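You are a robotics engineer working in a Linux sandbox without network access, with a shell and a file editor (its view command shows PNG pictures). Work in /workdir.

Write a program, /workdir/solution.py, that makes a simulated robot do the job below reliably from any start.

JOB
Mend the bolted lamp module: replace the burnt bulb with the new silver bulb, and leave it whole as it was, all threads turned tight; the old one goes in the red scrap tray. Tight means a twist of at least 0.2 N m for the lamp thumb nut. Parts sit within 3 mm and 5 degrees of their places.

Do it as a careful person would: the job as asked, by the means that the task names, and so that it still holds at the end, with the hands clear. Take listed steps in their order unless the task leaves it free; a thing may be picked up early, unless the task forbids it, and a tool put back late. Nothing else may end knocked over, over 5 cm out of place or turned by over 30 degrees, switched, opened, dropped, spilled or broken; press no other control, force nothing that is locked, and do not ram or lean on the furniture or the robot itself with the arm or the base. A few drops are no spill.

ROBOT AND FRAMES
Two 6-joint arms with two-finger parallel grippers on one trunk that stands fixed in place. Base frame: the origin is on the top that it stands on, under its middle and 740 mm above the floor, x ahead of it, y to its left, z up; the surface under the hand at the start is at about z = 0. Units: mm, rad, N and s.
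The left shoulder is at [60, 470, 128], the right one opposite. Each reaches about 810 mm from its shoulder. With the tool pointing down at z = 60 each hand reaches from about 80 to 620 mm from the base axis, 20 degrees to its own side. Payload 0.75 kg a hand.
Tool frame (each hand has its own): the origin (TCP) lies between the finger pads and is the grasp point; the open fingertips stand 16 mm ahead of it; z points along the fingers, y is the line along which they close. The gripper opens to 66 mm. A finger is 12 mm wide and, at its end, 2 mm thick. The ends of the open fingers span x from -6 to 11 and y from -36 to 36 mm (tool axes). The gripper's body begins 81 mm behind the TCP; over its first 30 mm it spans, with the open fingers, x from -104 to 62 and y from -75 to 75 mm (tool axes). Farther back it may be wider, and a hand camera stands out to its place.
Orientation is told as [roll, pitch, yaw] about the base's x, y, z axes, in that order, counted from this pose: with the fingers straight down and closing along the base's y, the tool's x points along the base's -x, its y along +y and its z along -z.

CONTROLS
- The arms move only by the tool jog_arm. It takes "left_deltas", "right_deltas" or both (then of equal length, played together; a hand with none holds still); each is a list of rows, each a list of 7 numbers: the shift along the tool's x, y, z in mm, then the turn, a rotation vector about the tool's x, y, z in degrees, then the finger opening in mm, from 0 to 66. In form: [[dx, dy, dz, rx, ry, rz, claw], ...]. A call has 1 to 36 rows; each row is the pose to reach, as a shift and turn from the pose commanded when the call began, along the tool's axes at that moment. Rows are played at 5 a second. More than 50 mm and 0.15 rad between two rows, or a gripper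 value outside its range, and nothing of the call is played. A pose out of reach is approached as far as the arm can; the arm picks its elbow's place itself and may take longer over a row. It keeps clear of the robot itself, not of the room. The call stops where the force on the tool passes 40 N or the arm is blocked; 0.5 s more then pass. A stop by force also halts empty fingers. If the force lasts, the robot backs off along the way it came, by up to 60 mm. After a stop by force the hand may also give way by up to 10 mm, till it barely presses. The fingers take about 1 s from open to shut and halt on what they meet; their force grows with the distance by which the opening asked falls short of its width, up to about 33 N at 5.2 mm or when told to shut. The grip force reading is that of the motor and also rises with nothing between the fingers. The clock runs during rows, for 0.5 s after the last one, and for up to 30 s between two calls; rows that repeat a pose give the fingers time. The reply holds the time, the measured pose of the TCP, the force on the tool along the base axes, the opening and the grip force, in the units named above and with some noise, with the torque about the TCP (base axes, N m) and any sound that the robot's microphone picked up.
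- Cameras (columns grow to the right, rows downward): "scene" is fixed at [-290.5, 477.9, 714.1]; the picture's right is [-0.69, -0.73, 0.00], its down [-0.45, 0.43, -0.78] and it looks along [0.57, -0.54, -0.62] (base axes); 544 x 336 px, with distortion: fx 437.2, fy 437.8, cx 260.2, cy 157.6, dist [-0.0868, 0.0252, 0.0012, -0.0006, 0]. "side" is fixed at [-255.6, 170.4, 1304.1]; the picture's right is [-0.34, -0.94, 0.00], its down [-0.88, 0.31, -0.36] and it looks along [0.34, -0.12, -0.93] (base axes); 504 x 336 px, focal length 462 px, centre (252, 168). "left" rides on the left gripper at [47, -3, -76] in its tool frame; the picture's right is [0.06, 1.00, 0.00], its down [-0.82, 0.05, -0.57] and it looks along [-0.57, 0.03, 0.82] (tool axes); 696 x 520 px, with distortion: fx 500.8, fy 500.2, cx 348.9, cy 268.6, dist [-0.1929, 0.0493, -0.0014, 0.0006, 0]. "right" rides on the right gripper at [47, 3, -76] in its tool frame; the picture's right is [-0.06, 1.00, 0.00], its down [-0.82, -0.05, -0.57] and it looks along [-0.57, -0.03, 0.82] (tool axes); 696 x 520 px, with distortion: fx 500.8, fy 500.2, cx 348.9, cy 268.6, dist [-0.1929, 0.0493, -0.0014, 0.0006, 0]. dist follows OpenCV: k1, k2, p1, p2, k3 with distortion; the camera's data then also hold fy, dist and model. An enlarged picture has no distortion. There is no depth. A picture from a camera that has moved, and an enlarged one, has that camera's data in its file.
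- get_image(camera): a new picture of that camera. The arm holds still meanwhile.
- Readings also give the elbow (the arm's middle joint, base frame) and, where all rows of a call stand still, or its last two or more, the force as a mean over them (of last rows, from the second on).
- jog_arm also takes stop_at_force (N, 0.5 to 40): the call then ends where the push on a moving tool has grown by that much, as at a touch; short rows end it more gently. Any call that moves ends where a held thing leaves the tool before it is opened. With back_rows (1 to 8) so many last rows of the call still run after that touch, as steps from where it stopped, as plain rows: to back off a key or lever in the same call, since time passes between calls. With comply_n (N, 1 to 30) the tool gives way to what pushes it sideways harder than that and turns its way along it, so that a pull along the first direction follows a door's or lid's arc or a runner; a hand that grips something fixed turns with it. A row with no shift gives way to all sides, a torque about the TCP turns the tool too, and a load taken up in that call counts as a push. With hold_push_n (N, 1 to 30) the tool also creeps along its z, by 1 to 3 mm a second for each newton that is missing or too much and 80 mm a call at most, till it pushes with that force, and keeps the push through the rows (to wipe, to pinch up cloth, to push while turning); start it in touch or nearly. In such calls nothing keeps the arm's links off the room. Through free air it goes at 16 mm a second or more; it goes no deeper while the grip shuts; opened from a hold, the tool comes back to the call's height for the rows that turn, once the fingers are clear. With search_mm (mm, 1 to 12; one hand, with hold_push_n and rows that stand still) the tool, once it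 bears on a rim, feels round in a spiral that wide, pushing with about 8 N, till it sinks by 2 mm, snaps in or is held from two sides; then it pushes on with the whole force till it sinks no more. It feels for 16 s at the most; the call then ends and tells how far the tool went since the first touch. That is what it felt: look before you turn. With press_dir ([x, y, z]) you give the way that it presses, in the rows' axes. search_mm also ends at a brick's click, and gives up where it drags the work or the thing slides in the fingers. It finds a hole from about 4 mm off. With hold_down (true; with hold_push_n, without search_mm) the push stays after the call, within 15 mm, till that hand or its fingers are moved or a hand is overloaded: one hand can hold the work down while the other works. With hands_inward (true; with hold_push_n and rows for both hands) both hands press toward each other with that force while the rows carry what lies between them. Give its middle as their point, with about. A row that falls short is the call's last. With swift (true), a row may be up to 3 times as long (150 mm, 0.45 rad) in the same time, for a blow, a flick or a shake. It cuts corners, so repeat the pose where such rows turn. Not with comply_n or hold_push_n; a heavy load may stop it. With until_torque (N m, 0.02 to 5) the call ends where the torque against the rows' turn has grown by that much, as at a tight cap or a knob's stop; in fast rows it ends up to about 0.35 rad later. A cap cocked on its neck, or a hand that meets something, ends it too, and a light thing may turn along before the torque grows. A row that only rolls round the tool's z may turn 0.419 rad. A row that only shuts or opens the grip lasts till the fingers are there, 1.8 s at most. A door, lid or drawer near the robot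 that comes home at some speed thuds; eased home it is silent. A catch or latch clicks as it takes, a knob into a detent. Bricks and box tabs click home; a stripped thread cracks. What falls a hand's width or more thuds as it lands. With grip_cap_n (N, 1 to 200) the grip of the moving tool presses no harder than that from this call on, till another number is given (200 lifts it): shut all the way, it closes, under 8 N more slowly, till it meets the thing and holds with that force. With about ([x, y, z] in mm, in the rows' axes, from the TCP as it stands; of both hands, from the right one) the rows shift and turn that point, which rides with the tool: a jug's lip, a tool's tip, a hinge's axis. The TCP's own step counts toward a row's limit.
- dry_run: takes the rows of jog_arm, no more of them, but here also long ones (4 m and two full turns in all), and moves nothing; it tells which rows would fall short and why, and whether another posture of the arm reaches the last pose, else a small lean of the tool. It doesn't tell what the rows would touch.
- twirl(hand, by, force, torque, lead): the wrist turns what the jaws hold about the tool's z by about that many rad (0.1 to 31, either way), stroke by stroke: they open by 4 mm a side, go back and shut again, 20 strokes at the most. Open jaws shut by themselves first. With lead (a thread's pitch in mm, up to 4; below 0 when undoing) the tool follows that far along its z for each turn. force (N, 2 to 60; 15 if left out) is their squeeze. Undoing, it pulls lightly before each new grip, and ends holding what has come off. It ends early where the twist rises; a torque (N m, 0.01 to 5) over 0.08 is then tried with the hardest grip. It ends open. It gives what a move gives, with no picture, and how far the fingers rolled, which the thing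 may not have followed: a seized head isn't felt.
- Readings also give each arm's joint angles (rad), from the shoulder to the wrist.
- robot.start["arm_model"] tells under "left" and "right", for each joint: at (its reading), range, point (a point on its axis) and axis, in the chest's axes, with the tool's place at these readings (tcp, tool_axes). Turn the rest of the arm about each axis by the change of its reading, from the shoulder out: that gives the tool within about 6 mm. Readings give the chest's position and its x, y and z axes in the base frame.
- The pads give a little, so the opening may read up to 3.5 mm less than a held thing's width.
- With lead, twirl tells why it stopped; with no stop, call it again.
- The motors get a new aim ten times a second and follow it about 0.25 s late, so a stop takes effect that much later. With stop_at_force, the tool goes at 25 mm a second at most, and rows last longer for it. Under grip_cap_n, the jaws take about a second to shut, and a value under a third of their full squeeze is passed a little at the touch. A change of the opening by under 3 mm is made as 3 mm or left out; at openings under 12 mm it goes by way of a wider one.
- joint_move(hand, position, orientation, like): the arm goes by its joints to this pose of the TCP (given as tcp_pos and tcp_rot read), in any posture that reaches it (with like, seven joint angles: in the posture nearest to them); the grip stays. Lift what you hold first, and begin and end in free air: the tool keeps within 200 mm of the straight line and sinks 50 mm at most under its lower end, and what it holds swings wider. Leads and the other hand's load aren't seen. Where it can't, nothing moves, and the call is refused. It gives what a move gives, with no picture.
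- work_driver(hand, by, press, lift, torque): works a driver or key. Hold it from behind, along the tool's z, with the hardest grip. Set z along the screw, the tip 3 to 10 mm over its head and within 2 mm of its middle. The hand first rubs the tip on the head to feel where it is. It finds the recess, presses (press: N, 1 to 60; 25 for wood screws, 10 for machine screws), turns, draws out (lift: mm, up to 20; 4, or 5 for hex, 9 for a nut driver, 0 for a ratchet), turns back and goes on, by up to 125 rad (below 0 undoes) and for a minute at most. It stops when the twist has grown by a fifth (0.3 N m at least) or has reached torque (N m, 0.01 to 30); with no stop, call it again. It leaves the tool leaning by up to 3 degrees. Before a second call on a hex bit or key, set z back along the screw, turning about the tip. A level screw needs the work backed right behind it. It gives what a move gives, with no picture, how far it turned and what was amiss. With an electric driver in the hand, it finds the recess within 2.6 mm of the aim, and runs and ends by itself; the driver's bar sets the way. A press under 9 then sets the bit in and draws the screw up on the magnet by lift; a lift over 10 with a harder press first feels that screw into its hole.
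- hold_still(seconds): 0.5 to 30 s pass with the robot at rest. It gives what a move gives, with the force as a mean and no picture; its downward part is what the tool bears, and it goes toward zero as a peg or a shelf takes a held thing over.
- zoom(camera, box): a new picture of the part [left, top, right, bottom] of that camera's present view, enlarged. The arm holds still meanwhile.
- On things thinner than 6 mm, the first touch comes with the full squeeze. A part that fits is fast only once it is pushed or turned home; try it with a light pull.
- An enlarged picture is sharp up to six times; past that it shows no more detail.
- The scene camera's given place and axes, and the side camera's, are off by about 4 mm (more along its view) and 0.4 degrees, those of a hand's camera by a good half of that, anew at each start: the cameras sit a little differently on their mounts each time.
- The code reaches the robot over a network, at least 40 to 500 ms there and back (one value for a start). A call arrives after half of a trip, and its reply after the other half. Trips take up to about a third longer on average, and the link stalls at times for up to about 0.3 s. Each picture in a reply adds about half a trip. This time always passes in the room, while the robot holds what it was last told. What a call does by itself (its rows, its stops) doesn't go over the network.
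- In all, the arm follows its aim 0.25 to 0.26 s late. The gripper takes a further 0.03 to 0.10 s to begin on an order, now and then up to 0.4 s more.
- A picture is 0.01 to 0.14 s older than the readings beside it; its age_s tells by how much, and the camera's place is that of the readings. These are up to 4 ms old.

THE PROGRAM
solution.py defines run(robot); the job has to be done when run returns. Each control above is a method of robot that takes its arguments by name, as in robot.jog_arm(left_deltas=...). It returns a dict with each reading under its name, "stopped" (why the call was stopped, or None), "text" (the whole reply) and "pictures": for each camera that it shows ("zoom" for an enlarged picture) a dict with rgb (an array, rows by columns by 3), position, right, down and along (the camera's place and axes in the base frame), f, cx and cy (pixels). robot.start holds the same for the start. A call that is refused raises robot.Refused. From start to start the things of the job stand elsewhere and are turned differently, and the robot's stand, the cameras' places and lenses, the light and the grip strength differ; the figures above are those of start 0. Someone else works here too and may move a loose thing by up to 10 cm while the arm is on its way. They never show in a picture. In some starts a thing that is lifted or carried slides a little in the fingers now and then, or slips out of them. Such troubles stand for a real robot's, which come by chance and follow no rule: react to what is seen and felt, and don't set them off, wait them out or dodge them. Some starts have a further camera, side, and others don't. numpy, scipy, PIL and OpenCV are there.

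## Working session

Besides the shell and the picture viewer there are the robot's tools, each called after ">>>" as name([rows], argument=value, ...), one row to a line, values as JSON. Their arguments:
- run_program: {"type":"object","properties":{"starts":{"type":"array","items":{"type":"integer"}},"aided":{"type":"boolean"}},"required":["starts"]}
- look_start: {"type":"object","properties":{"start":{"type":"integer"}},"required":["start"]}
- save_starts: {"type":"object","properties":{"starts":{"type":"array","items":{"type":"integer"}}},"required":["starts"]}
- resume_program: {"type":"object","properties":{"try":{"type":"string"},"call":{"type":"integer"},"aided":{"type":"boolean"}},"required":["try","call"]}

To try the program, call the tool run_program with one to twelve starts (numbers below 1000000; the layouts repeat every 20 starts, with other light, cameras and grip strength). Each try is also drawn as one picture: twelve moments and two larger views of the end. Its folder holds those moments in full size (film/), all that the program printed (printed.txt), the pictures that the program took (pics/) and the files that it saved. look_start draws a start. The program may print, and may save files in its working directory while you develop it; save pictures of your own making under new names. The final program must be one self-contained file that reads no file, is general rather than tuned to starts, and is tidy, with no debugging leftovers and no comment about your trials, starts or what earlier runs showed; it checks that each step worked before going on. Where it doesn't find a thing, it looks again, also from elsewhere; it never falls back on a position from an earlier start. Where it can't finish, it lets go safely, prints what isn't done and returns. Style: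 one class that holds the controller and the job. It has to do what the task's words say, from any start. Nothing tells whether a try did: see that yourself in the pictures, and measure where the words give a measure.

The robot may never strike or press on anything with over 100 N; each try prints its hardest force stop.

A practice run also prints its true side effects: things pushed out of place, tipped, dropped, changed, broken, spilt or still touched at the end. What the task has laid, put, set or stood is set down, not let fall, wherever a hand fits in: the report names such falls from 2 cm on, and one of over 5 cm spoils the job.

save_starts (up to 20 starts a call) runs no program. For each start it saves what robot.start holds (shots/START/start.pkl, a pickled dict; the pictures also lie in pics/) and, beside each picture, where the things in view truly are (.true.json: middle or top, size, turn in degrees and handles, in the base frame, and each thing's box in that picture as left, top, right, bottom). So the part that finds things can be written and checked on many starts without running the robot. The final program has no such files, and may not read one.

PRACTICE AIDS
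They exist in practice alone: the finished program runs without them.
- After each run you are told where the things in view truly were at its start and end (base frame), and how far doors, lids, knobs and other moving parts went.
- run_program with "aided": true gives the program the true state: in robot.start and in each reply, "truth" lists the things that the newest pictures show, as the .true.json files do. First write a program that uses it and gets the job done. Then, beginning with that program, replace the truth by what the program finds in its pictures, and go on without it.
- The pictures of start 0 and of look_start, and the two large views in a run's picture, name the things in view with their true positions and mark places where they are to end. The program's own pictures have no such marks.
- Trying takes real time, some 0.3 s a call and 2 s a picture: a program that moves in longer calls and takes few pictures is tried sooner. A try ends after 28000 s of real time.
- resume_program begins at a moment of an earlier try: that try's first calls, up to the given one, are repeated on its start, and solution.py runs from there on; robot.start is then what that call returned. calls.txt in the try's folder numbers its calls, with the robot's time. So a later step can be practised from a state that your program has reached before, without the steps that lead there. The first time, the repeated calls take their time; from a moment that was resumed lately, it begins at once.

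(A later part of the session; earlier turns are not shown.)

```bash
cd /workdir && sed -n 860,1300p dev/ctl.py
```

```text
        shortlist = [options[rank] for rank in ranks if options]
        option = cheapest(shortlist, lambda option, limit: best_at(option, limit)[0], 2 * BEARABLE)[1]
        if option is None:
            raise Setback(f'there is no free place for the {part.name}')
        return best_at(option, 2 * BEARABLE)[1]

    # ------------------------------------------------------------ picking and placing

    def reach_round(self, arm, part, hold):
        """Bring the open fingers round the part, by what the camera shows of it."""
        def goal():
            return footing(part) @ inv(hold)
        planned, arm.grip = goal(), opening_for(part, hold)
        part.attempts.append((arm.side, planned))
        view = stand_off(planned) @ pose((15, 0, 0))
        self.travel(arm, view if self.reaches(arm, aloft(view)) else stand_off(planned))
        self.sight(arm, part, 14)
        if np.abs(difference(planned, goal())).max() > 6:
            raise Setback(f'the {part.name} has moved')
        self.glide(arm, goal() @ pose((0, 0, -30)), goal(), speed=70)
        self.sight(arm, part, 4)
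        self.settle(arm, goal())

    def squeeze(self, arm, part, hold):
        self.jaws(arm, SHUT)
        if not -5 < arm.gap - width_in(part, hold) < 3:
            self.let_go(arm, opening_for(part, hold))
            self.miss(part)
        off = unnudge(inv(self.tool(arm)) @ footing(part) @ inv(hold))
        if by_tab(hold):
            off[3] = -np.degrees(np.arctan(hold[2, 0] / hold[1, 0]))
        if part.body is SLEEVE and hold[2, 2] > 0:
            hold = hold @ END_FOR_END
        pads = pose((0, 0, PAD))
        arm.held, arm.hold = part, pads @ nudge(off * (1, 0, 1, by_tab(hold), 1, 0)) @ inv(pads) @ hold

    def lift(self, arm):
        """Draw the held part straight up, clear of the module, and see how it sits in the fingers."""
        self.glide(arm, aloft(self.tool(arm), arm.held, arm.hold), speed=45, touching=True)
        self.look(arm)

    def shove(self, part):
        """Push a fallen thing, with the shut fingers, to where it has more room."""
        points = carry(footing(part), part.body['edges'][::3, :3])
        others, middle, options = self.scenery(part) + self.own_bulk() + self.obstacles, points.mean(0), []
        centre = np.r_[middle[:2], max(middle[2] - 5, 4)]
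        tilts = [(0, 0)] + [25 * rot('z', heading)[:2, 0] for heading in range(0, 360, 45)]
        for heading in range(0, 360, 15):
            way = rot('z', heading)[:, 0]
            room = [distance(points + far * way, others).min() for far in range(0, 61, 10)]
            behind = centre + (((points - middle) @ way).min() - 12) * way
            if min(room) < min(room[0], 0) - 2:
                continue
            for arm, tilt, yaw in product(self.arms, tilts, range(-120, 121, 30)):
                start = from_stance(np.r_[behind, tilt, yaw]) @ pose((0, 0, -FINGERTIP))
                cost = 20 * max(40 - room[-1], 0) + self.stretch(arm, centre) + abs(yaw) + 8 * np.hypot(*tilt)
                options.append((cost, (arm, [shifted(start, far * way) for far in (0, 35, 70)])))
        push = cheapest(options, lambda push, _: sum(self.hindrance(push[0], part, T, SHUT) for T in push[1]))[1]
        if push:
            arm, (start, *_, end) = push
            arm.grip, part.attempts = SHUT, []
            self.travel(arm, stand_off(start))
            self.look(arm)
            self.glide(arm, start, end, speed=25, touching=True)
            self.glide(arm, stand_off(self.tool(arm)), speed=50, touching=True)
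            part.pose = shifted(part.pose, 0.7 * (end - start)[:3, 3])

    def grip_for(self, part, places=()):
        """The arm and the hold for the part; such that they get it to one of the places, if there are such."""
        plan = (places and stands(part.pose) and self.plan(part, places)) or self.plan(part)
        loose = part.askew and not self.on_stud(part) and not self.seated(part)
        if plan and not (loose and len(part.attempts) % 7 == 6):
            return plan
        part.lost = True
        if loose:
            part.attempts += part.attempts[-1:]
            self.shove(part)
        raise Setback(f'the {part.name} cannot be gripped where it lies')

    def pick(self, part, places=()):
        arm, hold = self.grip_for(part, places)
        self.reach_round(arm, part, hold)
        if self.on_stud(part):
            self.unscrew(arm, part)
        else:
            self.squeeze(arm, part, hold)
        self.lift(arm)

    def holder(self, part):
        return next((arm for arm in self.arms if arm.held is part), None)

    def release(self, arm):
        part, arm.held = arm.held, None
        part.pose, part.askew, part.fell, part.attempts = self.tool(arm) @ arm.hold, False, False, []
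        self.let_go(arm, opening_for(part, arm.hold))

    def let_go(self, arm, opening):
        self.jaws(arm, opening)
        self.glide(arm, stand_off(self.tool(arm)), speed=70)

    def set_down(self, arm, place):
        """Put the held part on the table or in the tray, and see that it stays there."""
        part = arm.held
        self.travel(arm, raised(place, 12) @ inv(arm.hold))
        self.look(arm)
        self.glide(arm, raised(place, -1) @ inv(arm.hold), speed=20, touching=True)
        self.release(arm)
        if lean_of(place) > 20:
            self.miss(part)
        part.pose = levelled(part.pose, lowest(part.body, place))
        self.sight(arm, part, 8)

    def park(self, arm):
        """Put the held part on a free place, once a look from above has shown that it still is free."""
        for _ in range(3):
            place = self.free_place(arm)
            self.travel(arm, aloft(place @ inv(arm.hold), arm.held, arm.hold))
            seen, bare = self.table_cells(arm, self.look(arm), self.scenery())
            taken = cv2.morphologyEx(np.uint8(seen & ~bare), cv2.MORPH_OPEN, disc(4)) > 0
            self.bare &= ~taken
            if not (taken & (table_distance([(arm.held.body, levelled(place, 0))]) < 12)).any():
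                break
        self.set_down(arm, place)

    def fetch(self, part):
        """Get the part in hand, ready for its destination; on the way, stand it up or pass it on if need be."""
        for _ in range(12):
            arm = self.holder(part)
            if not arm:
                self.pick(part, self.destination(part))
                continue
            place = self.landing(arm, part, arm.hold, self.destination(part))[1]
            if place is not None and arm.hold[2, 2] < -0.7 and not by_tab(arm.hold):
                return arm, place
            self.park(arm)
        raise RuntimeError(f'the {part.name} cannot be brought to its place')

    def foot(self, arm):
        """The height of the held part."""
        return (self.tool(arm) @ arm.hold)[2, 3]

    def pass_ledge(self, arm, seat, ledge):
        """Centre the held part over a ledge and feel past it, trying a little to each side if it catches."""
        def at(height):
            return shifted(seat, (*offset, height - seat[2, 3])) @ inv(arm.hold)
        for offset in ((0, 0), (0, 0), (0.7, 0), (-0.7, 0), (0, 0.7), (0, -0.7)):
            self.glide(arm, at(ledge + 2.5), speed=40, touching=True)
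            self.look(arm)
            if self.foot(arm) > ledge + 7:
                break
            self.settle(arm, at(ledge + 2), 0.45, 8)
            self.glide(arm, at(ledge - 4.5), speed=12, touching=True)
            if self.foot(arm) < ledge - 2.2:
                return True
        return False

    def insert(self, arm, seat):
        """Lower the held part over its studs or into its pocket, till it rests."""
        part = arm.held
        rest = raised(seat, THREAD * (part.body is NUT))
        for _ in range(3):
            self.travel(arm, raised(seat, CRUISE + 4 - seat[2, 3]) @ inv(arm.hold))
            self.look(arm)
            self.glide(arm, raised(seat, STUD_TOP + 6 - seat[2, 3]) @ inv(arm.hold), speed=40)
            if all(self.pass_ledge(arm, seat, ledge) for ledge in part.ledges):
                self.glide(arm, raised(rest, -1) @ inv(arm.hold), speed=25, touching=True)
                self.look(arm)
                if self.foot(arm) < rest[2, 3] + 2:
                    return
            self.lift(arm)
        self.park(arm)
        raise Setback(f'the {part.name} does not go into its place')

    def on_stud(self, part):
        off = inv(self.module @ part.seat) @ part.pose
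        return part.body is NUT and np.hypot(*off[:2, 3]) < 3 and abs(off[2, 3]) < 12 and stands(off)

    def seated(self, part, rise=0.0):
        """Whether the part was last seen in its place in the module."""
        off = inv(raised(self.module @ part.seat, rise)) @ part.pose
        turn = (yaw_of(off) + part.period / 2) % part.period - part.period / 2 if part.period else 0
        return np.linalg.norm(off[:3, 3]) < 3 and lean_of(off) < 5 and abs(turn) < 5

    # ------------------------------------------------------------ threads

    def roll(self, arm, *moves, sink=0.0, **options):
        """Turn the wrist alone, sinking by so many mm: each move is (degrees clockwise, opening, degrees a row)."""
        aims, grips, aim = [], [], arm.aim
        for degrees, opening, step in moves:
            count = max(1, int(np.ceil(abs(degrees) / step)))
            aims += [raised(spun(aim, degrees * (k + 1) / count), -sink * bool(degrees)) for k in range(count)]
            grips += [opening] * count
            aim = aims[-1]
        return self.play_rows(arm, aims, grips, **options)

    @staticmethod
    def over(nut, yaw):
        return upright(nut.pose[:3, 3] + (0, 0, nut.pinches[0] + PAD), yaw)

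    def stroke_ends(self, arm, nut):
        """The lowest and highest yaw between which the hand can swing round the nut."""
        free = [yaw for yaw in range(-120, 121, 10) if self.reaches(arm, self.over(nut, yaw))]
        low = max(min(free), min(-90, max(free) - 180))
        return low, min(max(free), low + 180)

    def regrip(self, arm, nut, yaw):
        """Open the fingers, swing round the nut to this yaw and shut them again."""
        self.roll(arm, (0, nut.opening, 1), (yaw_of(self.tool(arm)) - yaw, nut.opening, 23))
        self.settle(arm, self.over(nut, yaw), 1.2, 2)
        self.jaws(arm, SHUT)
        if arm.gap < nut.width - 6:
            self.let_go(arm, nut.opening)
            self.miss(nut)

    def comes_up(self, arm):
        """Pull lightly. If the nut holds, give the pull up again."""
        aim, tool = arm.aim, self.tool(arm)
        self.glide(arm, raised(tool, 7), speed=35, touching=True)
        if self.tool(arm)[2, 3] - tool[2, 3] > 4:
            return True
        self.play_rows(arm, [aim], [arm.grip])
        return False

    def unscrew(self, arm, nut):
        """Undo the nut, stroke by stroke and slowly at first, till it comes away in the fingers."""
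        (low, high), top, turned = self.stroke_ends(arm, nut), nut.seat[2, 3] + THREAD, 0.0
        nut.pose = levelled(nut.pose)
        for stroke in range(40):
            self.regrip(arm, nut, low + 13 * (stroke % 3) * (turned < 100))
            before = yaw_of(self.tool(arm))
            if turned < 100:
                self.roll(arm, (before - high, SHUT, 8), until_torque=0.4)
            else:
                self.roll(arm, (before - high, SHUT, 23))
            swing = yaw_of(self.tool(arm)) - before
            turned += swing
            nut.pose = raised(nut.pose, min(swing / 360, top - nut.pose[2, 3]))
            hold = inv(self.tool(arm)) @ nut.pose
            if nut.pose[2, 3] > top - 1.5 and self.comes_up(arm):
                arm.held, arm.hold = nut, shifted(hold, (0, -hold[1, 3], 0))
                return
        raise RuntimeError('a thumb nut does not come off')

    def twist(self, arm):
        """The clockwise torque that the wrist's motor gives, friction included."""
        return self.call('hold_still', seconds=0.5)[arm.side + '_ft_torque'][2]

    def run_down(self, arm, nut):
        """Turn the gripped nut down its stud, stroke by stroke, till it bears on the shield."""
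        low, high = self.stroke_ends(arm, nut)
        for _ in range(30):
            swing = max(0, yaw_of(self.tool(arm)) - low)
            nut.pose = raised(nut.pose, -min(swing / 360, nut.pose[2, 3] - nut.seat[2, 3]))
            if self.roll(arm, (swing, SHUT, 10), sink=1.5, until_torque=0.1):
                if nut.pose[2, 3] < nut.seat[2, 3] + 1.5:
                    return
            elif swing > 20:
                self.idle_twists.append(self.twist(arm))
            self.regrip(arm, nut, high)
        raise RuntimeError('a thumb nut does not take its thread')

    def tighten(self, arm, nut):
        """Turn the gripped nut on in small steps till it is tight, or as tight as the fingers can get it."""
        low, high = self.stroke_ends(arm, nut)
        friction, most = np.median(self.idle_twists), 0.0
        for grip in range(8):
            start, twist = self.tool(arm), 0.15
            while yaw_of(self.tool(arm)) > low and np.linalg.norm(difference(start, self.tool(arm))[:2]) < 2.5:
                self.roll(arm, (3 if twist >= 0.15 else 7, SHUT, 4))
                before, twist = twist, self.twist(arm) - friction
                most = max(most, (before + twist) / 2)
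                if most > TIGHT:
                    return
            if grip >= 2 and most > TIGHT - 0.06:
                return
            self.regrip(arm, nut, high - 17 * grip)
        raise RuntimeError('a thumb nut does not get tight')

    # ------------------------------------------------------------ the job

    def prepare(self, _):
        if self.module is None:
            self.find_module()
        scores = {}
        for x in (200, 260, 150):
            for arm in sorted(self.arms, key=lambda arm: arm.resting):
                if x == 200:
                    self.take_bearings(arm)
                self.survey(arm, x, scores)
            if len(scores) == 2:
                self.mark_obstacles()
                return
        raise RuntimeError('the new bulb or the scrap tray was not found')

    def put_aside(self, part):
        if not self.holder(part):
            self.pick(part)
        self.park(self.holder(part))

    def inspect(self, part):
        """Look from above whether a thing is still where it was."""
        arm, middle = min(self.arms, key=lambda arm: arm.resting), middle_of(part)
        view = self.view_of(middle, yaw_of(self.tool(arm)), [arm]) or self.view_of(middle, 0, self.arms)
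        if not view:
            raise RuntimeError(f'the {part.name} is out of sight')
        self.travel(*view)
        self.sight(view[0], part, 14)

    def scrapped(self, part):
        place = carry(inv(self.tray.pose), middle_of(part))
        return not self.holder(part) and np.abs(place[:2]).max() < 55 and place[2] < 45

    def scrap(self, part):
        if self.scrapped(part):
            self.inspect(self.tray)
            self.inspect(part)
        if not self.scrapped(part) or (part.fell and len(part.attempts) < 4 and self.plan(part)):
            self.fetch(part)
            self.inspect(self.tray)
            self.set_down(*self.fetch(part))

    def install(self, part):
        if not self.holder(part) and not part.fell and self.seated(part, THREAD * (part.body is NUT)):
            return
        arm, seat = self.fetch(part)
        self.insert(arm, seat)
        self.release(arm)
        self.sight(arm, part, 4)
        if not self.seated(part, THREAD * (part.body is NUT)):
            raise Setback(f'the {part.name} does not sit in its place')

    def work_nut(self, nut, turn):
        """Grip the nut on its stud, turn it in the given way and see that it is down."""
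        if not self.on_stud(nut):
            self.install(nut)
        arm, hold = self.grip_for(nut)
        self.reach_round(arm, nut, hold)
        self.jaws(arm, SHUT)
        turn(arm, nut)
        nut.attempts = []
        self.let_go(arm, nut.opening)
        self.sight(arm, nut, 4)
        if not self.seated(nut):
            raise Setback('a thumb nut is not down on the shield')

    def screw_down(self, nut):
        self.work_nut(nut, self.run_down)

    def make_tight(self, nut):
        self.work_nut(nut, self.tighten)

    def see_through(self, step, part):
        """Do a step; after a setback, find what got lost and begin the step again."""
        for attempt in range(24):
            try:
                for arm in self.arms:
                    if attempt and not arm.held and arm.gap < 30:
                        self.jaws(arm, 40)
                for lost in self.things:
                    if lost.lost:
                        self.hunt(lost)
                return step(part)
            except Setback as setback:
                reason = setback
        raise RuntimeError(reason)

    def steps(self):
        """The job in its order: (what is to be done, the step, its part)."""
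        return [('find the module, the new bulb and the scrap tray', self.prepare, None),
                *[(f'take a {part.name} off', self.put_aside, part) for part in self.cover[::-1]],
                ('put the burnt bulb in the scrap tray', self.scrap, self.old_bulb),
                *[(f'put a {part.name} in its place', self.install, part)
                  for part in (self.new_bulb, *self.cover[:-2])],
                *[(f'{deed} a thumb nut', step, nut) for nut in self.nuts
                  for deed, step in (('start', self.install), ('screw down', self.screw_down))],
                *[('tighten a thumb nut', self.make_tight, nut) for nut in (self.nuts[1], *self.nuts)],
                ('see that the burnt bulb is still in the scrap tray', self.scrap, self.old_bulb)]

    def withdraw(self, arm):
        """Put down whatever the hand still holds, on a free place or else right below it, and take the hand clear."""
        with suppress(Setback):
            if arm.held:
                self.park(arm)
        with suppress(Setback):
            if arm.held:
                tool = self.tool(arm)
                self.glide(arm, raised(tool, -lowest(arm.held.body, tool @ arm.hold)), speed=15, touching=True)
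                self.release(arm)
        with suppress(Setback):
            self.jaws(arm, max(arm.grip, 40))
            self.rest(arm)

    def mend(self):
        left = self.steps()
        try:
            while left:
                self.see_through(*left[0][1:])
                del left[0]
        except Exception as error:
            print(f'Stopped because {error}. Not done: ' + '; '.join(deed for deed, *_ in left) + '.')
        for arm in self.arms:
            self.withdraw(arm)
        if not left:
            print('The lamp module is mended, and the burnt bulb is in the scrap tray.')


def run(robot):
    LampMender(robot).mend()
```

>>> run_program(starts=[710,711,712,713,714,715,716,717,718,719], aided=false)

```text
start 710: the program ran to its end; ended at 1600 s after 806 calls; force stops 0; side effects: none; picture: runs/043_start710/film.png
truly, at the start (base frame, mm): new silver bulb middle [276.0, 194.0, 28.0], turned -163.0 degrees; bulb clamp middle [200.0, 50.0, 39.0], turned -90.0 degrees; heat shield middle [200.0, 50.0, 72.0], turned -90.0 degrees; spacer sleeve middle [200.0, 8.0, 49.0], turned -90.0 degrees; lamp thumb nut middle [200.0, 92.0, 79.0], turned -90.0 degrees; lamp thumb nut middle [200.0, 8.0, 79.0], turned -90.0 degrees; burnt bulb middle [200.0, 50.0, 52.0], turned -90.0 degrees; red scrap tray top [220.0, -240.0, 4.0], turned -90.0 degrees; lamp module leaflet middle [479.0, 2.0, 133.0], turned -88.0 degrees; red scrap tray middle [220.0, -240.0, 18.0], turned -90.0 degrees
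truly, at the end (base frame, mm): new silver bulb middle [200.0, 50.0, 52.0], turned 180.0 degrees; bulb clamp middle [200.0, 51.0, 39.0], turned -91.0 degrees; heat shield middle [200.0, 50.0, 73.0], turned -90.0 degrees; spacer sleeve middle [200.0, 8.0, 49.0], turned -90.0 degrees; lamp thumb nut middle [200.0, 92.0, 79.0], turned -1.0 degrees; lamp thumb nut middle [200.0, 8.0, 79.0], turned 27.0 degrees; burnt bulb middle [219.0, -241.0, 32.0], turned -90.0 degrees; red scrap tray top [220.0, -240.0, 4.0], turned -90.0 degrees; red scrap tray middle [220.0, -240.0, 18.0], turned -90.0 degrees
The lamp module is mended, and the burnt bulb is in the scrap tray.

start 711: the program ran to its end; ended at 1666 s after 849 calls; force stops 0; side effects: none; picture: runs/043_start711/film.png
truly, at the start (base frame, mm): new silver bulb middle [264.0, 127.0, 28.0], turned -150.0 degrees; bulb clamp middle [250.0, -50.0, 39.0], turned -90.0 degrees; heat shield middle [250.0, -50.0, 72.0], turned -90.0 degrees; lamp thumb nut middle [250.0, -8.0, 79.0], turned -90.0 degrees; lamp thumb nut middle [250.0, -92.0, 79.0], turned -90.0 degrees; burnt bulb middle [250.0, -50.0, 52.0], turned -90.0 degrees; lamp module leaflet middle [509.0, -75.0, 133.0], turned -88.0 degrees; red scrap tray middle [270.0, -340.0, 18.0], turned -90.0 degrees
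truly, at the end (base frame, mm): new silver bulb middle [250.0, -50.0, 52.0], turned 180.0 degrees; bulb clamp middle [250.0, -51.0, 39.0], turned -91.0 degrees; heat shield middle [250.0, -50.0, 73.0], turned -90.0 degrees; spacer sleeve middle [251.0, -8.0, 49.0], turned -90.0 degrees; spacer sleeve middle [249.0, -92.0, 49.0], turned -90.0 degrees; lamp thumb nut middle [250.0, -8.0, 79.0], turned -29.0 degrees; lamp thumb nut middle [250.0, -92.0, 79.0], turned -164.0 degrees; burnt bulb middle [270.0, -341.0, 32.0], turned -90.0 degrees; red scrap tray top [270.0, -340.0, 4.0], turned -90.0 degrees; red scrap tray middle [270.0, -340.0, 18.0], turned -90.0 degrees; lamp module leaflet middle [509.0, -75.0, 133.0], turned -88.0 degrees
The lamp module is mended, and the burnt bulb is in the scrap tray.

start 712: the program ran to its end; ended at 1408 s after 681 calls; force stops 0; side effects: none; picture: runs/043_start712/film.png
truly, at the start (base frame, mm): new silver bulb middle [195.0, 403.0, 28.0], turned -165.0 degrees; bulb clamp middle [200.0, 150.0, 39.0], turned -90.0 degrees; heat shield middle [200.0, 150.0, 72.0], turned -90.0 degrees; lamp thumb nut middle [200.0, 192.0, 79.0], turned -90.0 degrees; lamp thumb nut middle [200.0, 108.0, 79.0], turned -90.0 degrees; burnt bulb middle [200.0, 150.0, 52.0], turned -90.0 degrees; red scrap tray top [220.0, -140.0, 4.0], turned -90.0 degrees; lamp module leaflet middle [399.0, 182.0, 133.0], turned -102.0 degrees; red scrap tray middle [220.0, -140.0, 18.0], turned -90.0 degrees
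truly, at the end (base frame, mm): new silver bulb middle [200.0, 150.0, 52.0], turned -90.0 degrees; bulb clamp middle [200.0, 149.0, 39.0], turned -91.0 degrees; heat shield middle [200.0, 150.0, 73.0], turned -90.0 degrees; lamp thumb nut middle [200.0, 192.0, 79.0], turned -1.0 degrees; lamp thumb nut middle [200.0, 108.0, 79.0], turned -127.0 degrees; burnt bulb middle [220.0, -141.0, 32.0], turned -150.0 degrees; red scrap tray top [220.0, -140.0, 4.0], turned -90.0 degrees; lamp module leaflet middle [399.0, 182.0, 133.0], turned -102.0 degrees; red scrap tray middle [220.0, -140.0, 18.0], turned -90.0 degrees
The lamp module is mended, and the burnt bulb is in the scrap tray.

start 713: the program ran to its end; ended at 1439 s after 724 calls; force stops 0; side effects: none; picture: runs/043_start713/film.png
truly, at the start (base frame, mm): new silver bulb middle [191.0, 192.0, 28.0], turned -39.0 degrees; bulb clamp middle [100.0, 50.0, 39.0], turned -90.0 degrees; heat shield middle [100.0, 50.0, 72.0], turned -90.0 degrees; spacer sleeve middle [100.0, 92.0, 49.0], turned -90.0 degrees; lamp thumb nut middle [100.0, 92.0, 79.0], turned -90.0 degrees; lamp thumb nut middle [100.0, 8.0, 79.0], turned -90.0 degrees; burnt bulb middle [100.0, 50.0, 52.0], turned -90.0 degrees; red scrap tray top [120.0, -240.0, 4.0], turned -90.0 degrees; lamp module leaflet middle [381.0, -83.0, 133.0], turned -80.0 degrees; red scrap tray middle [120.0, -240.0, 18.0], turned -90.0 degrees
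truly, at the end (base frame, mm): new silver bulb middle [100.0, 50.0, 52.0], turned 0.0 degrees; bulb clamp middle [100.0, 50.0, 39.0], turned -91.0 degrees; heat shield middle [101.0, 50.0, 73.0], turned -91.0 degrees; spacer sleeve middle [101.0, 91.0, 49.0], turned -91.0 degrees; lamp thumb nut middle [100.0, 92.0, 79.0], turned -124.0 degrees; lamp thumb nut middle [100.0, 8.0, 79.0], turned -91.0 degrees; burnt bulb middle [120.0, -242.0, 32.0], turned -90.0 degrees; red scrap tray top [120.0, -240.0, 4.0], turned -90.0 degrees; red scrap tray middle [120.0, -240.0, 18.0], turned -90.0 degrees; lamp module leaflet middle [381.0, -83.0, 133.0], turned -80.0 degrees
The lamp module is mended, and the burnt bulb is in the scrap tray.

start 714: the program ran to its end; ended at 1344 s after 673 calls; force stops 0; side effects: none; picture: runs/043_start714/film.png
truly, at the start (base frame, mm): new silver bulb middle [252.0, 313.0, 28.0], turned -152.0 degrees; bulb clamp middle [150.0, 100.0, 39.0], turned -90.0 degrees; heat shield middle [150.0, 100.0, 72.0], turned -90.0 degrees; lamp thumb nut middle [150.0, 142.0, 79.0], turned -90.0 degrees; lamp thumb nut middle [150.0, 58.0, 79.0], turned -90.0 degrees; burnt bulb middle [150.0, 100.0, 52.0], turned -90.0 degrees; red scrap tray top [170.0, -190.0, 4.0], turned -90.0 degrees; lamp module leaflet middle [423.0, 227.0, 133.0], turned -90.0 degrees; red scrap tray middle [170.0, -190.0, 18.0], turned -90.0 degrees
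truly, at the end (base frame, mm): new silver bulb middle [150.0, 100.0, 52.0], turned 180.0 degrees; bulb clamp middle [150.0, 99.0, 39.0], turned -90.0 degrees; heat shield middle [151.0, 99.0, 73.0], turned -90.0 degrees; lamp thumb nut middle [150.0, 142.0, 79.0], turned 27.0 degrees; lamp thumb nut middle [150.0, 58.0, 79.0], turned -2.0 degrees; burnt bulb middle [170.0, -187.0, 32.0], turned -120.0 degrees; red scrap tray top [170.0, -190.0, 4.0], turned -90.0 degrees; lamp module leaflet middle [423.0, 227.0, 133.0], turned -90.0 degrees; red scrap tray middle [170.0, -190.0, 18.0], turned -90.0 degrees
The lamp module is mended, and the burnt bulb is in the scrap tray.

start 715: the program ran to its end; ended at 1498 s after 651 calls; force stops 0; side effects: none; picture: runs/043_start715/film.png
truly, at the start (base frame, mm): new silver bulb middle [101.0, 254.0, 28.0], turned -151.0 degrees; bulb clamp middle [150.0, 100.0, 39.0], turned -90.0 degrees; heat shield middle [150.0, 100.0, 72.0], turned -90.0 degrees; spacer sleeve middle [150.0, 58.0, 49.0], turned -90.0 degrees; lamp thumb nut middle [150.0, 142.0, 79.0], turned -90.0 degrees; lamp thumb nut middle [150.0, 58.0, 79.0], turned -90.0 degrees; burnt bulb middle [150.0, 100.0, 52.0], turned -90.0 degrees; red scrap tray top [170.0, -190.0, 4.0], turned -90.0 degrees; lamp module leaflet middle [383.0, -2.0, 133.0], turned -91.0 degrees; red scrap tray middle [170.0, -190.0, 18.0], turned -90.0 degrees
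truly, at the end (base frame, mm): new silver bulb middle [150.0, 100.0, 52.0], turned 180.0 degrees; bulb clamp middle [151.0, 100.0, 39.0], turned -91.0 degrees; heat shield middle [150.0, 100.0, 73.0], turned -91.0 degrees; spacer sleeve middle [150.0, 57.0, 49.0], turned -91.0 degrees; lamp thumb nut middle [150.0, 142.0, 79.0], turned 32.0 degrees; lamp thumb nut middle [150.0, 58.0, 79.0], turned -160.0 degrees; burnt bulb middle [170.0, -190.0, 32.0], turned -120.0 degrees; red scrap tray top [170.0, -190.0, 4.0], turned -90.0 degrees; red scrap tray middle [170.0, -190.0, 18.0], turned -90.0 degrees; lamp module leaflet middle [383.0, -2.0, 133.0], turned -91.0 degrees
The lamp module is mended, and the burnt bulb is in the scrap tray.

start 716: the program ran to its end; ended at 1542 s after 748 calls; force stops 0; side effects: none; picture: runs/043_start716/film.png
truly, at the start (base frame, mm): new silver bulb middle [346.0, 175.0, 28.0], turned 129.0 degrees; bulb clamp middle [300.0, 0.0, 39.0], turned -90.0 degrees; heat shield middle [300.0, 0.0, 72.0], turned -90.0 degrees; spacer sleeve middle [300.0, 42.0, 49.0], turned -90.0 degrees; spacer sleeve middle [300.0, -42.0, 49.0], turned -90.0 degrees; lamp thumb nut middle [300.0, 42.0, 79.0], turned -90.0 degrees; lamp thumb nut middle [300.0, -42.0, 79.0], turned -90.0 degrees; burnt bulb middle [300.0, 0.0, 52.0], turned -90.0 degrees; red scrap tray top [320.0, -290.0, 4.0], turned -90.0 degrees; red scrap tray middle [320.0, -290.0, 18.0], turned -90.0 degrees; lamp module leaflet middle [590.0, 96.0, 133.0], turned -93.0 degrees
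truly, at the end (base frame, mm): new silver bulb middle [300.0, 0.0, 52.0], turned 90.0 degrees; bulb clamp middle [300.0, 1.0, 39.0], turned -90.0 degrees; heat shield middle [301.0, -1.0, 73.0], turned -91.0 degrees; spacer sleeve middle [300.0, 42.0, 49.0], turned -90.0 degrees; lamp thumb nut middle [300.0, 42.0, 79.0], turned 6.0 degrees; lamp thumb nut middle [300.0, -42.0, 79.0], turned -32.0 degrees; burnt bulb middle [319.0, -289.0, 32.0], turned -90.0 degrees; red scrap tray top [320.0, -290.0, 4.0], turned -90.0 degrees; red scrap tray middle [320.0, -290.0, 18.0], turned -90.0 degrees
The lamp module is mended, and the burnt bulb is in the scrap tray.

start 717: the program ran to its end; ended at 1970 s after 761 calls; force stops 2, the hardest at 46 N; side effects: none; picture: runs/043_start717/film.png
truly, at the start (base frame, mm): new silver bulb middle [174.0, 248.0, 28.0], turned -119.0 degrees; bulb clamp middle [150.0, 100.0, 39.0], turned -90.0 degrees; heat shield middle [150.0, 100.0, 72.0], turned -90.0 degrees; spacer sleeve middle [150.0, 58.0, 49.0], turned -90.0 degrees; lamp thumb nut middle [150.0, 142.0, 79.0], turned -90.0 degrees; lamp thumb nut middle [150.0, 58.0, 79.0], turned -90.0 degrees; burnt bulb middle [150.0, 100.0, 52.0], turned -90.0 degrees; red scrap tray top [170.0, -190.0, 4.0], turned -90.0 degrees; red scrap tray middle [170.0, -190.0, 18.0], turned -90.0 degrees
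truly, at the end (base frame, mm): new silver bulb middle [150.0, 100.0, 52.0], turned -90.0 degrees; bulb clamp middle [151.0, 100.0, 39.0], turned -90.0 degrees; heat shield middle [151.0, 100.0, 73.0], turned -90.0 degrees; spacer sleeve middle [150.0, 58.0, 49.0], turned -90.0 degrees; lamp thumb nut middle [150.0, 142.0, 79.0], turned -7.0 degrees; lamp thumb nut middle [150.0, 58.0, 79.0], turned -11.0 degrees; burnt bulb middle [185.0, -173.0, 32.0], turned 46.0 degrees; red scrap tray top [185.0, -173.0, 4.0], turned -75.0 degrees; red scrap tray middle [185.0, -173.0, 18.0], turned -75.0 degrees; lamp module leaflet middle [443.0, -26.0, 133.0], turned -93.0 degrees
The lamp module is mended, and the burnt bulb is in the scrap tray.

start 718: the program ran to its end; ended at 1519 s after 688 calls; force stops 0; side effects: none; picture: runs/043_start718/film.png
truly, at the start (base frame, mm): new silver bulb middle [231.0, 305.0, 28.0], turned -62.0 degrees; bulb clamp middle [250.0, 150.0, 39.0], turned -90.0 degrees; heat shield middle [250.0, 150.0, 72.0], turned -90.0 degrees; spacer sleeve middle [250.0, 108.0, 49.0], turned -90.0 degrees; lamp thumb nut middle [250.0, 192.0, 79.0], turned -90.0 degrees; lamp thumb nut middle [250.0, 108.0, 79.0], turned -90.0 degrees; burnt bulb middle [250.0, 150.0, 52.0], turned -90.0 degrees; red scrap tray top [270.0, -140.0, 4.0], turned -90.0 degrees; lamp module leaflet middle [537.0, 169.0, 133.0], turned -88.0 degrees; red scrap tray middle [270.0, -140.0, 18.0], turned -90.0 degrees
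truly, at the end (base frame, mm): new silver bulb middle [250.0, 150.0, 52.0], turned -90.0 degrees; bulb clamp middle [251.0, 151.0, 39.0], turned -90.0 degrees; heat shield middle [250.0, 150.0, 73.0], turned -90.0 degrees; spacer sleeve middle [250.0, 109.0, 49.0], turned -91.0 degrees; lamp thumb nut middle [250.0, 192.0, 79.0], turned 10.0 degrees; lamp thumb nut middle [250.0, 108.0, 79.0], turned -28.0 degrees; burnt bulb middle [268.0, -120.0, 32.0], turned -120.0 degrees; red scrap tray top [270.0, -140.0, 4.0], turned -90.0 degrees; red scrap tray middle [270.0, -140.0, 18.0], turned -90.0 degrees; lamp module leaflet middle [537.0, 169.0, 133.0], turned -88.0 degrees
The lamp module is mended, and the burnt bulb is in the scrap tray.

start 719: the program ran to its end; ended at 1389 s after 709 calls; force stops 0; side effects: none; picture: runs/043_start719/film.png
truly, at the start (base frame, mm): new silver bulb middle [245.0, 222.0, 28.0], turned -134.0 degrees; bulb clamp middle [300.0, 50.0, 39.0], turned -90.0 degrees; heat shield middle [300.0, 50.0, 72.0], turned -90.0 degrees; spacer sleeve middle [300.0, 92.0, 49.0], turned -90.0 degrees; spacer sleeve middle [300.0, 8.0, 49.0], turned -90.0 degrees; lamp thumb nut middle [300.0, 92.0, 79.0], turned -90.0 degrees; lamp thumb nut middle [300.0, 8.0, 79.0], turned -90.0 degrees; burnt bulb middle [300.0, 50.0, 52.0], turned -90.0 degrees; red scrap tray top [320.0, -240.0, 4.0], turned -90.0 degrees; red scrap tray middle [320.0, -240.0, 18.0], turned -90.0 degrees; lamp module leaflet middle [536.0, -52.0, 133.0], turned -80.0 degrees
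truly, at the end (base frame, mm): new silver bulb middle [300.0, 50.0, 52.0], turned -90.0 degrees; bulb clamp middle [300.0, 49.0, 39.0], turned -91.0 degrees; heat shield middle [300.0, 49.0, 73.0], turned -90.0 degrees; spacer sleeve middle [301.0, 92.0, 49.0], turned -93.0 degrees; lamp thumb nut middle [300.0, 92.0, 79.0], turned 10.0 degrees; lamp thumb nut middle [300.0, 8.0, 79.0], turned 15.0 degrees; burnt bulb middle [319.0, -241.0, 32.0], turned -120.0 degrees; red scrap tray top [320.0, -240.0, 4.0], turned -90.0 degrees; red scrap tray middle [320.0, -240.0, 18.0], turned -90.0 degrees
The lamp module is mended, and the burnt bulb is in the scrap tray.
```

View /workdir/runs/043_start717/film.png

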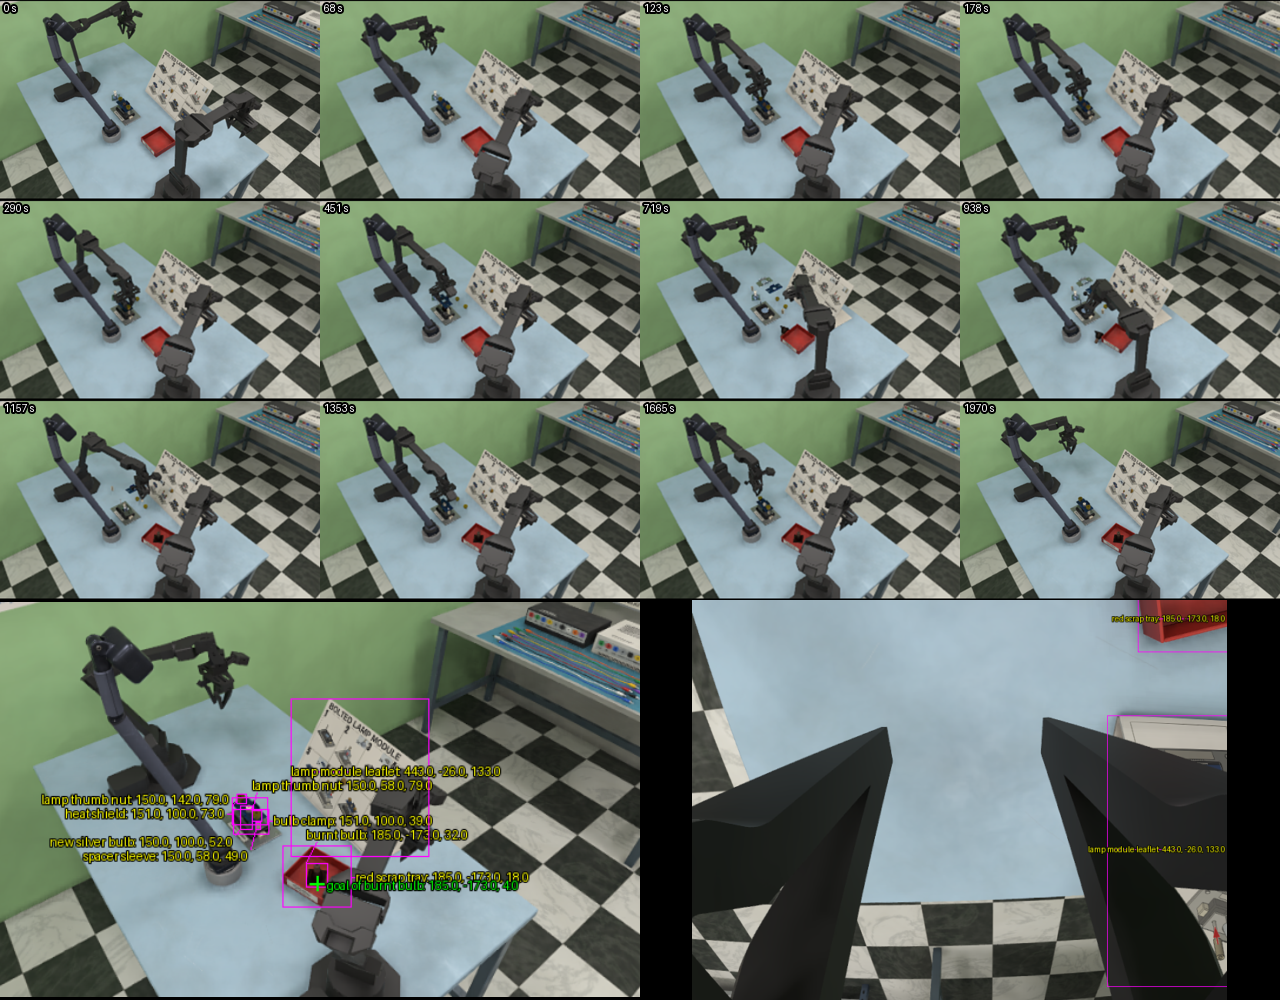

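```bash
cd /workdir && ls runs/043_start717 && ls runs/043_start717/pics | wc -l && head -5 runs/043_start717/calls.txt | cut -c1-300 && grep -n -i -E 'force|stop' runs/043_start717/calls.txt | cut -c1-250 | head -30; cat dev/e24.py; cat dev/e16.py; sed -n 1,200p dev/devlib.py
```

```text
calls.txt
film
film.png
pics
printed.txt
solution.py
346
1 4.2 s jog_arm
2 9.5 s jog_arm
3 9.9 s get_image
4 24.9 s jog_arm
5 25.4 s get_image
@guarded
def run(robot):
    go_on(robot,[('039_start625',365)],1)
@guarded
def run(robot):
    all_steps(LampMender(robot))
import pickle, time as _time
np.set_printoptions(precision=2, suppress=True, linewidth=200)
M=LampMender
import builtins,traceback
_OUT=[]
def print(*a,**k):
    if not _OUT: _OUT.append(open('out.txt','w'))
    builtins.print(*a,file=_OUT[0],flush=True)
LOG=[]
def wrap(name,after=None,before=None):
    f=getattr(M,name)
    def g(self,*a,**k):
        s=before(self,*a,**k) if before else None
        r=f(self,*a,**k)
        if after: after(self,r,s,*a,**k)
        return r
    setattr(M,name,g)
def true_of(m,part):
    key={'thumb nut':'thumb nut','new bulb':'new silver','scrap tray':'scrap tray'}.get(part.name,part.name)
    ts=[t for t in getattr(m,'truth',[]) if key in t['name'] and 'centre' in t]
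    if not ts: return ''
    P=part.pose if all(a.held is not part for a in m.arms) else [m.tool(a)@a.hold for a in m.arms if a.held is part][0]
    c=carry(P,(0,0,(part.height-2*(part.body is BULB))/2)); t=min(ts,key=lambda t:np.linalg.norm(t['centre']-c))
    return f"mine {c.round(1)} yaw {yaw_of(P):.0f} lean {lean_of(P):.1f} true {t['centre']} {t['yaw']} {t['tilt']}"
def _call(m,r,s,name,**k):
    m.ncalls=getattr(m,'ncalls',0)+1
    if name=='get_image':
        m.truth=r.get('truth',[]); m.npic=getattr(m,'npic',-1)+1
        arm=[a for a in m.arms if a.side==k['camera']]
        if arm:
            a=arm[0]; p=r['pictures'][k['camera']]
            LOG.append(0)
            with open('log.pkl','ab') as f: pickle.dump(dict(call=m.ncalls,pic={q:v for q,v in p.items() if q in('f','fy','cx','cy','dist')},jpg=cv2.imencode('.png',p['rgb'])[1],side=a.side,state=state(m),truth=m.truth),f)
    if r.get('stopped'): print(f'   !! call {m.ncalls} stopped:',r['stopped'])
    for l in r.get('text','').split('\n'):
        if 'out of reach' in l or 'sound' in l or 'microphone' in l or 'heard' in l: print(f'   !! call {m.ncalls}',l)
BODIES=dict(NUT=NUT,SHIELD=SHIELD,SLEEVE=SLEEVE,CLAMP=CLAMP,BULB=BULB,TRAY=TRAY,BASE=BASE,POST=POST,HAND=HAND,ARM_BASE=ARM_BASE)
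class P(pickle.Pickler):
    def persistent_id(self,o):
        for k,v in BODIES.items():
            if o is v: return k
class U(pickle.Unpickler):
    def persistent_load(self,k): return BODIES[k]
def state(m):
    import io
    st={k:v for k,v in m.__dict__.items() if k!='robot'}; st['reading']={k:v for k,v in m.reading.items() if k not in('pictures',)}
    b=io.BytesIO(); P(b).dump(st); return b.getvalue()
def revive(b,robot=None):
    import io
    m=M.__new__(M); m.__dict__.update(U(io.BytesIO(b)).load()); m.robot=robot
    for t in m.things: t.fell=getattr(t,'fell',False)
    for a in m.arms: a.barred=getattr(a,'barred',[])
    return m
def ck(m,name):
    open(f'ck_{m.ncalls}.pkl','wb').write(state(m)); print('== checkpoint',name,'call',m.ncalls,'t',m.reading['time'])
def resume(robot,run,call): return revive(open(f'/workdir/runs/{run}/ck_{call}.pkl','rb').read(),robot)
def save_log():
    import resource; pickle.dump(JL,open('jl.pkl','wb')); print('MEM',resource.getrusage(0).ru_maxrss//1024,'MB cpu',round(_time.process_time()))
wrap('call',_call)
LAST=[]
_search=search
def search(*a,**k):
    r=_search(*a,**k); LAST.append(r); del LAST[:-4]; return r
fm=lambda r: f'{r.score:.2f}/{r.count}'
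wrap('see_module',lambda m,r,s,arm,p: print(f'  [{len(LOG)-1}] module {fm(LAST[-1])}',difference(s,m.tool(arm)) if r else 'no'),lambda m,arm,p:m.tool(arm))
wrap('see_hold',lambda m,r,s,arm,p: print(f'  [{len(LOG)-1}] hold {fm(LAST[-2])} wide {fm(LAST[-1])}',difference(s,arm.hold),true_of(m,arm.held)),lambda m,arm,p:arm.hold)
wrap('locate',lambda m,r,s,p,part,*a,**k: print(f'  [{len(LOG)-1}] locate {part.name} {bool(r)} {fm(LAST[-1])}',difference(s,part.pose),true_of(m,part)),lambda m,p,part,*a,**k:part.pose)
wrap('spot',lambda m,r,s,arm,p,bodies,reach,*a: print(f'  [{len(LOG)-1}] spot r{reach} {r[0]:.2f}',None if r[1] is None else unnudge(r[1]),f'{_time.process_time()-s:.1f}s'),lambda *a:_time.process_time())
wrap('settle',lambda m,r,s,arm,goal,*a: print(f'  settle {m.ncalls-s}',difference(m.tool(arm),goal)) if a and a[0]<1 else None,lambda m,*a:m.ncalls)
wrap('glide',lambda m,r,s,arm,*g,**k: print('  touch',difference(m.tool(arm),g[-1]),m.reading[arm.side+'_contact_force']) if k.get('touching') else None)
for _n in ('put_aside','scrap','install','screw_down','make_tight'):
    wrap(_n,None,lambda m,part,_n=_n: ck(m,_n+' '+part.name))
wrap('reach_round',None,lambda m,arm,part,hold: print(' reach',arm.side,part.name,stance(footing(part)@inv(hold)),'pitch',round(180-lean_of(hold))))
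wrap('set_down',None,lambda m,arm,place: print(' set_down',place[:3,3],'lean',round(lean_of(place)),stance(place@inv(arm.hold))))
wrap('insert',None,lambda m,arm,seat: ck(m,'insert'))
wrap('plan',lambda m,r,s,*a: print(f'  plan {_time.process_time()-s:.1f}s',r and r[0].side),lambda *a:_time.process_time())
wrap('free_place',lambda m,r,s,*a: print(f'  free_place {_time.process_time()-s:.1f}s',unnudge(r)),lambda *a:_time.process_time())
wrap('sightings',lambda m,r,s,*a: print(f'  [{len(LOG)-1}] sightings {_time.process_time()-s:.1f}s',np.round(a[2][:2]).tolist(),*[f'{T[:3,3].round()} lean {lean_of(T):.0f};' for T in r[:2]],'TRUE',true_of(m,a[1]).split('true')[-1]),lambda *a:_time.process_time())
wrap('confirm',lambda m,r,s,*a: r[0]>4 and print(f'  [{len(LOG)-1}] confirm {r[0]:.1f} {fm(LAST[-1])}',r[1][:3,3].round(),f'lean {lean_of(r[1]):.0f}'))
Setback.__init__=lambda self,text:(print('   !! SETBACK',text),Exception.__init__(self,text))[1]
wrap('twist',lambda m,r,s,arm: print(f'  twist {r} yaw {yaw_of(m.tool(arm)):.1f} lag {yaw_of(m.forward(arm,arm.q)[0])-yaw_of(arm.aim):.2f}',m.tool(arm)[:3,3],arm.gap,m.reading[arm.side+'_grasp_force']))
wrap('hunt',None,lambda m,part: ck(m,'RECOVER '+part.name))
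wrap('shove',None,lambda m,part: print(' reach SHOVE',part.name,part.pose[:3,3]))
JL=[]
def _gl_after(m,r,s,arm,*g,**k):
    q=m.joints_for(arm,g[-1],arm.q)
    if q is not None: JL.append(dict(side=arm.side,q0=s,want=q,got=arm.q.copy(),k=k,n=len(g),call=m.ncalls))
wrap('glide',_gl_after,lambda m,arm,*g,**k:arm.q.copy())
def guarded(f):
    def run(robot):
        try: f(robot)
        except Exception as e:
            print(traceback.format_exc()); builtins.print('EXC',type(e).__name__,str(e)[:100])
        finally: save_log()
    return run
def go_on(robot,cases,last=None):
    import glob
    t=robot.start['time']
    run,call=min(cases,key=lambda c:abs(resume(robot,*c).reading['time']-t))
    m=resume(robot,run,call); print('resumed',run,call)
    all_steps(m,m.step_number,last and m.step_number+last)
def all_steps(m,k0=0,last=None):
    st=m.steps()
    for k in range(k0,last or len(st)):
        m.step_number=k; m.see_through(st[k][1],st[k][2])
    for arm in m.arms: m.withdraw(arm)
    print('DONE',m.reading['time'],m.ncalls)
```

```bash
cd /workdir && awk '$2>600 && $2<1080' runs/043_start717/calls.txt | tr '\n' ';' | cut -c1-4000; echo; ls runs/043_start717/pics | head -12; ls runs/043_start717/film; cat dev/mont.py
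```

```text
247 601.8 s jog_arm;248 605.3 s jog_arm;249 605.7 s get_image;250 609.7 s jog_arm;251 611.6 s jog_arm;252 615.1 s jog_arm;253 615.5 s get_image;254 624.3 s jog_arm;255 624.7 s get_image;256 635.7 s jog_arm;257 642.2 s jog_arm;258 642.8 s get_image;259 653.3 s jog_arm;260 653.9 s get_image;261 660.6 s jog_arm;262 664.7 s jog_arm;263 665.1 s get_image;264 675.9 s jog_arm;265 676.3 s get_image;266 680.6 s jog_arm;267 681.0 s get_image;268 683.3 s jog_arm;269 689.4 s jog_arm;270 691.0 s jog_arm;271 694.3 s jog_arm;272 697.8 s jog_arm;273 698.3 s get_image;274 707.7 s jog_arm;275 708.1 s get_image;276 719.0 s jog_arm;277 719.3 s get_image;278 730.0 s jog_arm;279 730.5 s get_image;280 740.9 s jog_arm;281 741.3 s get_image;282 745.5 s jog_arm;283 746.0 s get_image;284 748.5 s jog_arm;285 754.6 s jog_arm;286 756.2 s jog_arm;287 759.6 s jog_arm;288 763.1 s jog_arm;289 763.6 s get_image;290 774.4 s jog_arm;291 774.8 s get_image;292 785.3 s jog_arm;293 785.8 s get_image;294 800.6 s jog_arm;295 801.1 s get_image;296 814.5 s jog_arm;297 815.0 s get_image;298 819.3 s jog_arm;299 819.7 s get_image;300 822.1 s jog_arm;301 824.1 s jog_arm;302 826.0 s jog_arm;303 828.0 s jog_arm;304 834.2 s jog_arm;305 835.8 s jog_arm;306 839.1 s jog_arm;307 843.4 s jog_arm;308 843.8 s get_image;309 855.1 s jog_arm;310 855.5 s get_image;311 866.0 s jog_arm;312 866.5 s get_image;313 884.8 s jog_arm;314 885.2 s get_image;315 888.9 s jog_arm;316 893.9 s jog_arm;317 894.3 s get_image;318 898.0 s jog_arm;319 898.5 s get_image;320 901.0 s jog_arm;321 903.3 s jog_arm;322 904.9 s jog_arm;323 911.0 s jog_arm;324 911.5 s get_image;325 920.0 s jog_arm;326 921.2 s jog_arm;327 924.9 s jog_arm;328 926.9 s jog_arm;329 929.4 s jog_arm;330 929.9 s get_image;331 938.5 s jog_arm;332 938.9 s get_image;333 949.9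 s jog_arm;334 950.4 s get_image;335 960.0 s jog_arm;336 960.5 s get_image;337 974.0 s jog_arm;338 974.6 s get_image;339 978.3 s jog_arm;340 978.7 s get_image;341 981.1 s jog_arm;342 983.0 s jog_arm;343 984.8 s jog_arm;344 988.9 s jog_arm;345 989.4 s get_image;346 997.1 s jog_arm;347 997.4 s get_image;348 1001.2 s jog_arm;349 1001.7 s get_image;350 1004.6 s jog_arm;351 1006.3 s jog_arm;352 1008.9 s jog_arm;353 1009.3 s get_image;354 1014.9 s jog_arm;355 1015.3 s get_image;356 1018.6 s jog_arm;357 1019.1 s get_image;358 1021.2 s jog_arm;359 1025.1 s jog_arm;360 1025.6 s get_image;361 1030.2 s jog_arm;362 1030.5 s get_image;363 1035.5 s jog_arm;364 1036.0 s get_image;365 1039.3 s jog_arm;366 1040.8 s jog_arm;367 1043.5 s jog_arm;368 1044.0 s get_image;369 1048.1 s jog_arm;370 1051.9 s jog_arm;371 1052.3 s get_image;372 1056.0 s jog_arm;373 1056.4 s get_image;374 1058.5 s jog_arm;375 1062.8 s jog_arm;376 1063.2 s get_image;377 1067.1 s jog_arm;378 1067.5 s get_image;379 1070.4 s jog_arm;380 1073.5 s jog_arm;381 1074.0 s get_image;382 1076.9 s jog_arm;383 1079.4 s jog_arm;

000_left.json
000_left.png
000_right.json
000_right.png
000_scene.json
000_scene.png
000_side.json
000_side.png
004_left.json
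004_left.png
007_left.json
007_left.png
00_0s.png
01_68s.png
02_123s.png
03_178s.png
04_290s.png
05_451s.png
06_719s.png
07_938s.png
08_1157s.png
09_1353s.png
10_1665s.png
11_1970s.png
import sys, cv2, numpy as np
def mont(paths, out, cols=3, scale=1.0, label=True):
    ims=[cv2.imread(p) if isinstance(p,str) else p for p in paths]
    ims=[cv2.resize(i,None,fx=scale,fy=scale,interpolation=cv2.INTER_AREA if scale<1 else cv2.INTER_CUBIC) for i in ims]
    h=max(i.shape[0] for i in ims); w=max(i.shape[1] for i in ims)
    o=[]
    for p,i in zip(paths,ims):
        i=cv2.copyMakeBorder(i,0,h-i.shape[0],0,w-i.shape[1],cv2.BORDER_CONSTANT)
        if label and isinstance(p,str): cv2.putText(i,p.split('/')[-1][:-4],(4,16),0,0.5,(0,255,255),1)
        o.append(i)
    while len(o)%cols: o.append(np.zeros_like(o[0]))
    cv2.imwrite(out,np.vstack([np.hstack(o[k:k+cols]) for k in range(0,len(o),cols)]))
if __name__=='__main__':
    mont(sys.argv[4:],sys.argv[1],int(sys.argv[2]),float(sys.argv[3]))
```

```bash
cd /workdir && ls runs/043_start717/pics/*.png | sed 's/.*\///' | awk -F_ '$1>=235 && $1<=365' | tr '\n' ' '; echo; python3 dev/mont.py view/m.png 6 0.4 $(ls runs/043_start717/pics/*.png | awk -F/ '{split($NF,a,"_"); if (a[1]+0>=238 && a[1]+0<=335) print}')
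```

```text
237_left.png 239_left.png 241_left.png 246_left.png 248_left.png 250_left.png 256_left.png 258_left.png 261_left.png 265_left.png 267_left.png 269_left.png 273_left.png 276_left.png 278_left.png 282_left.png 285_right.png 287_right.png 292_right.png 296_right.png 298_right.png 302_left.png 304_left.png 307_right.png 310_right.png 312_right.png 318_right.png 320_right.png 323_right.png 325_right.png 327_right.png 329_right.png 336_right.png 338_right.png 340_right.png 343_right.png 345_right.png 347_right.png 357_right.png 359_right.png 361_right.png 363_right.png 
```

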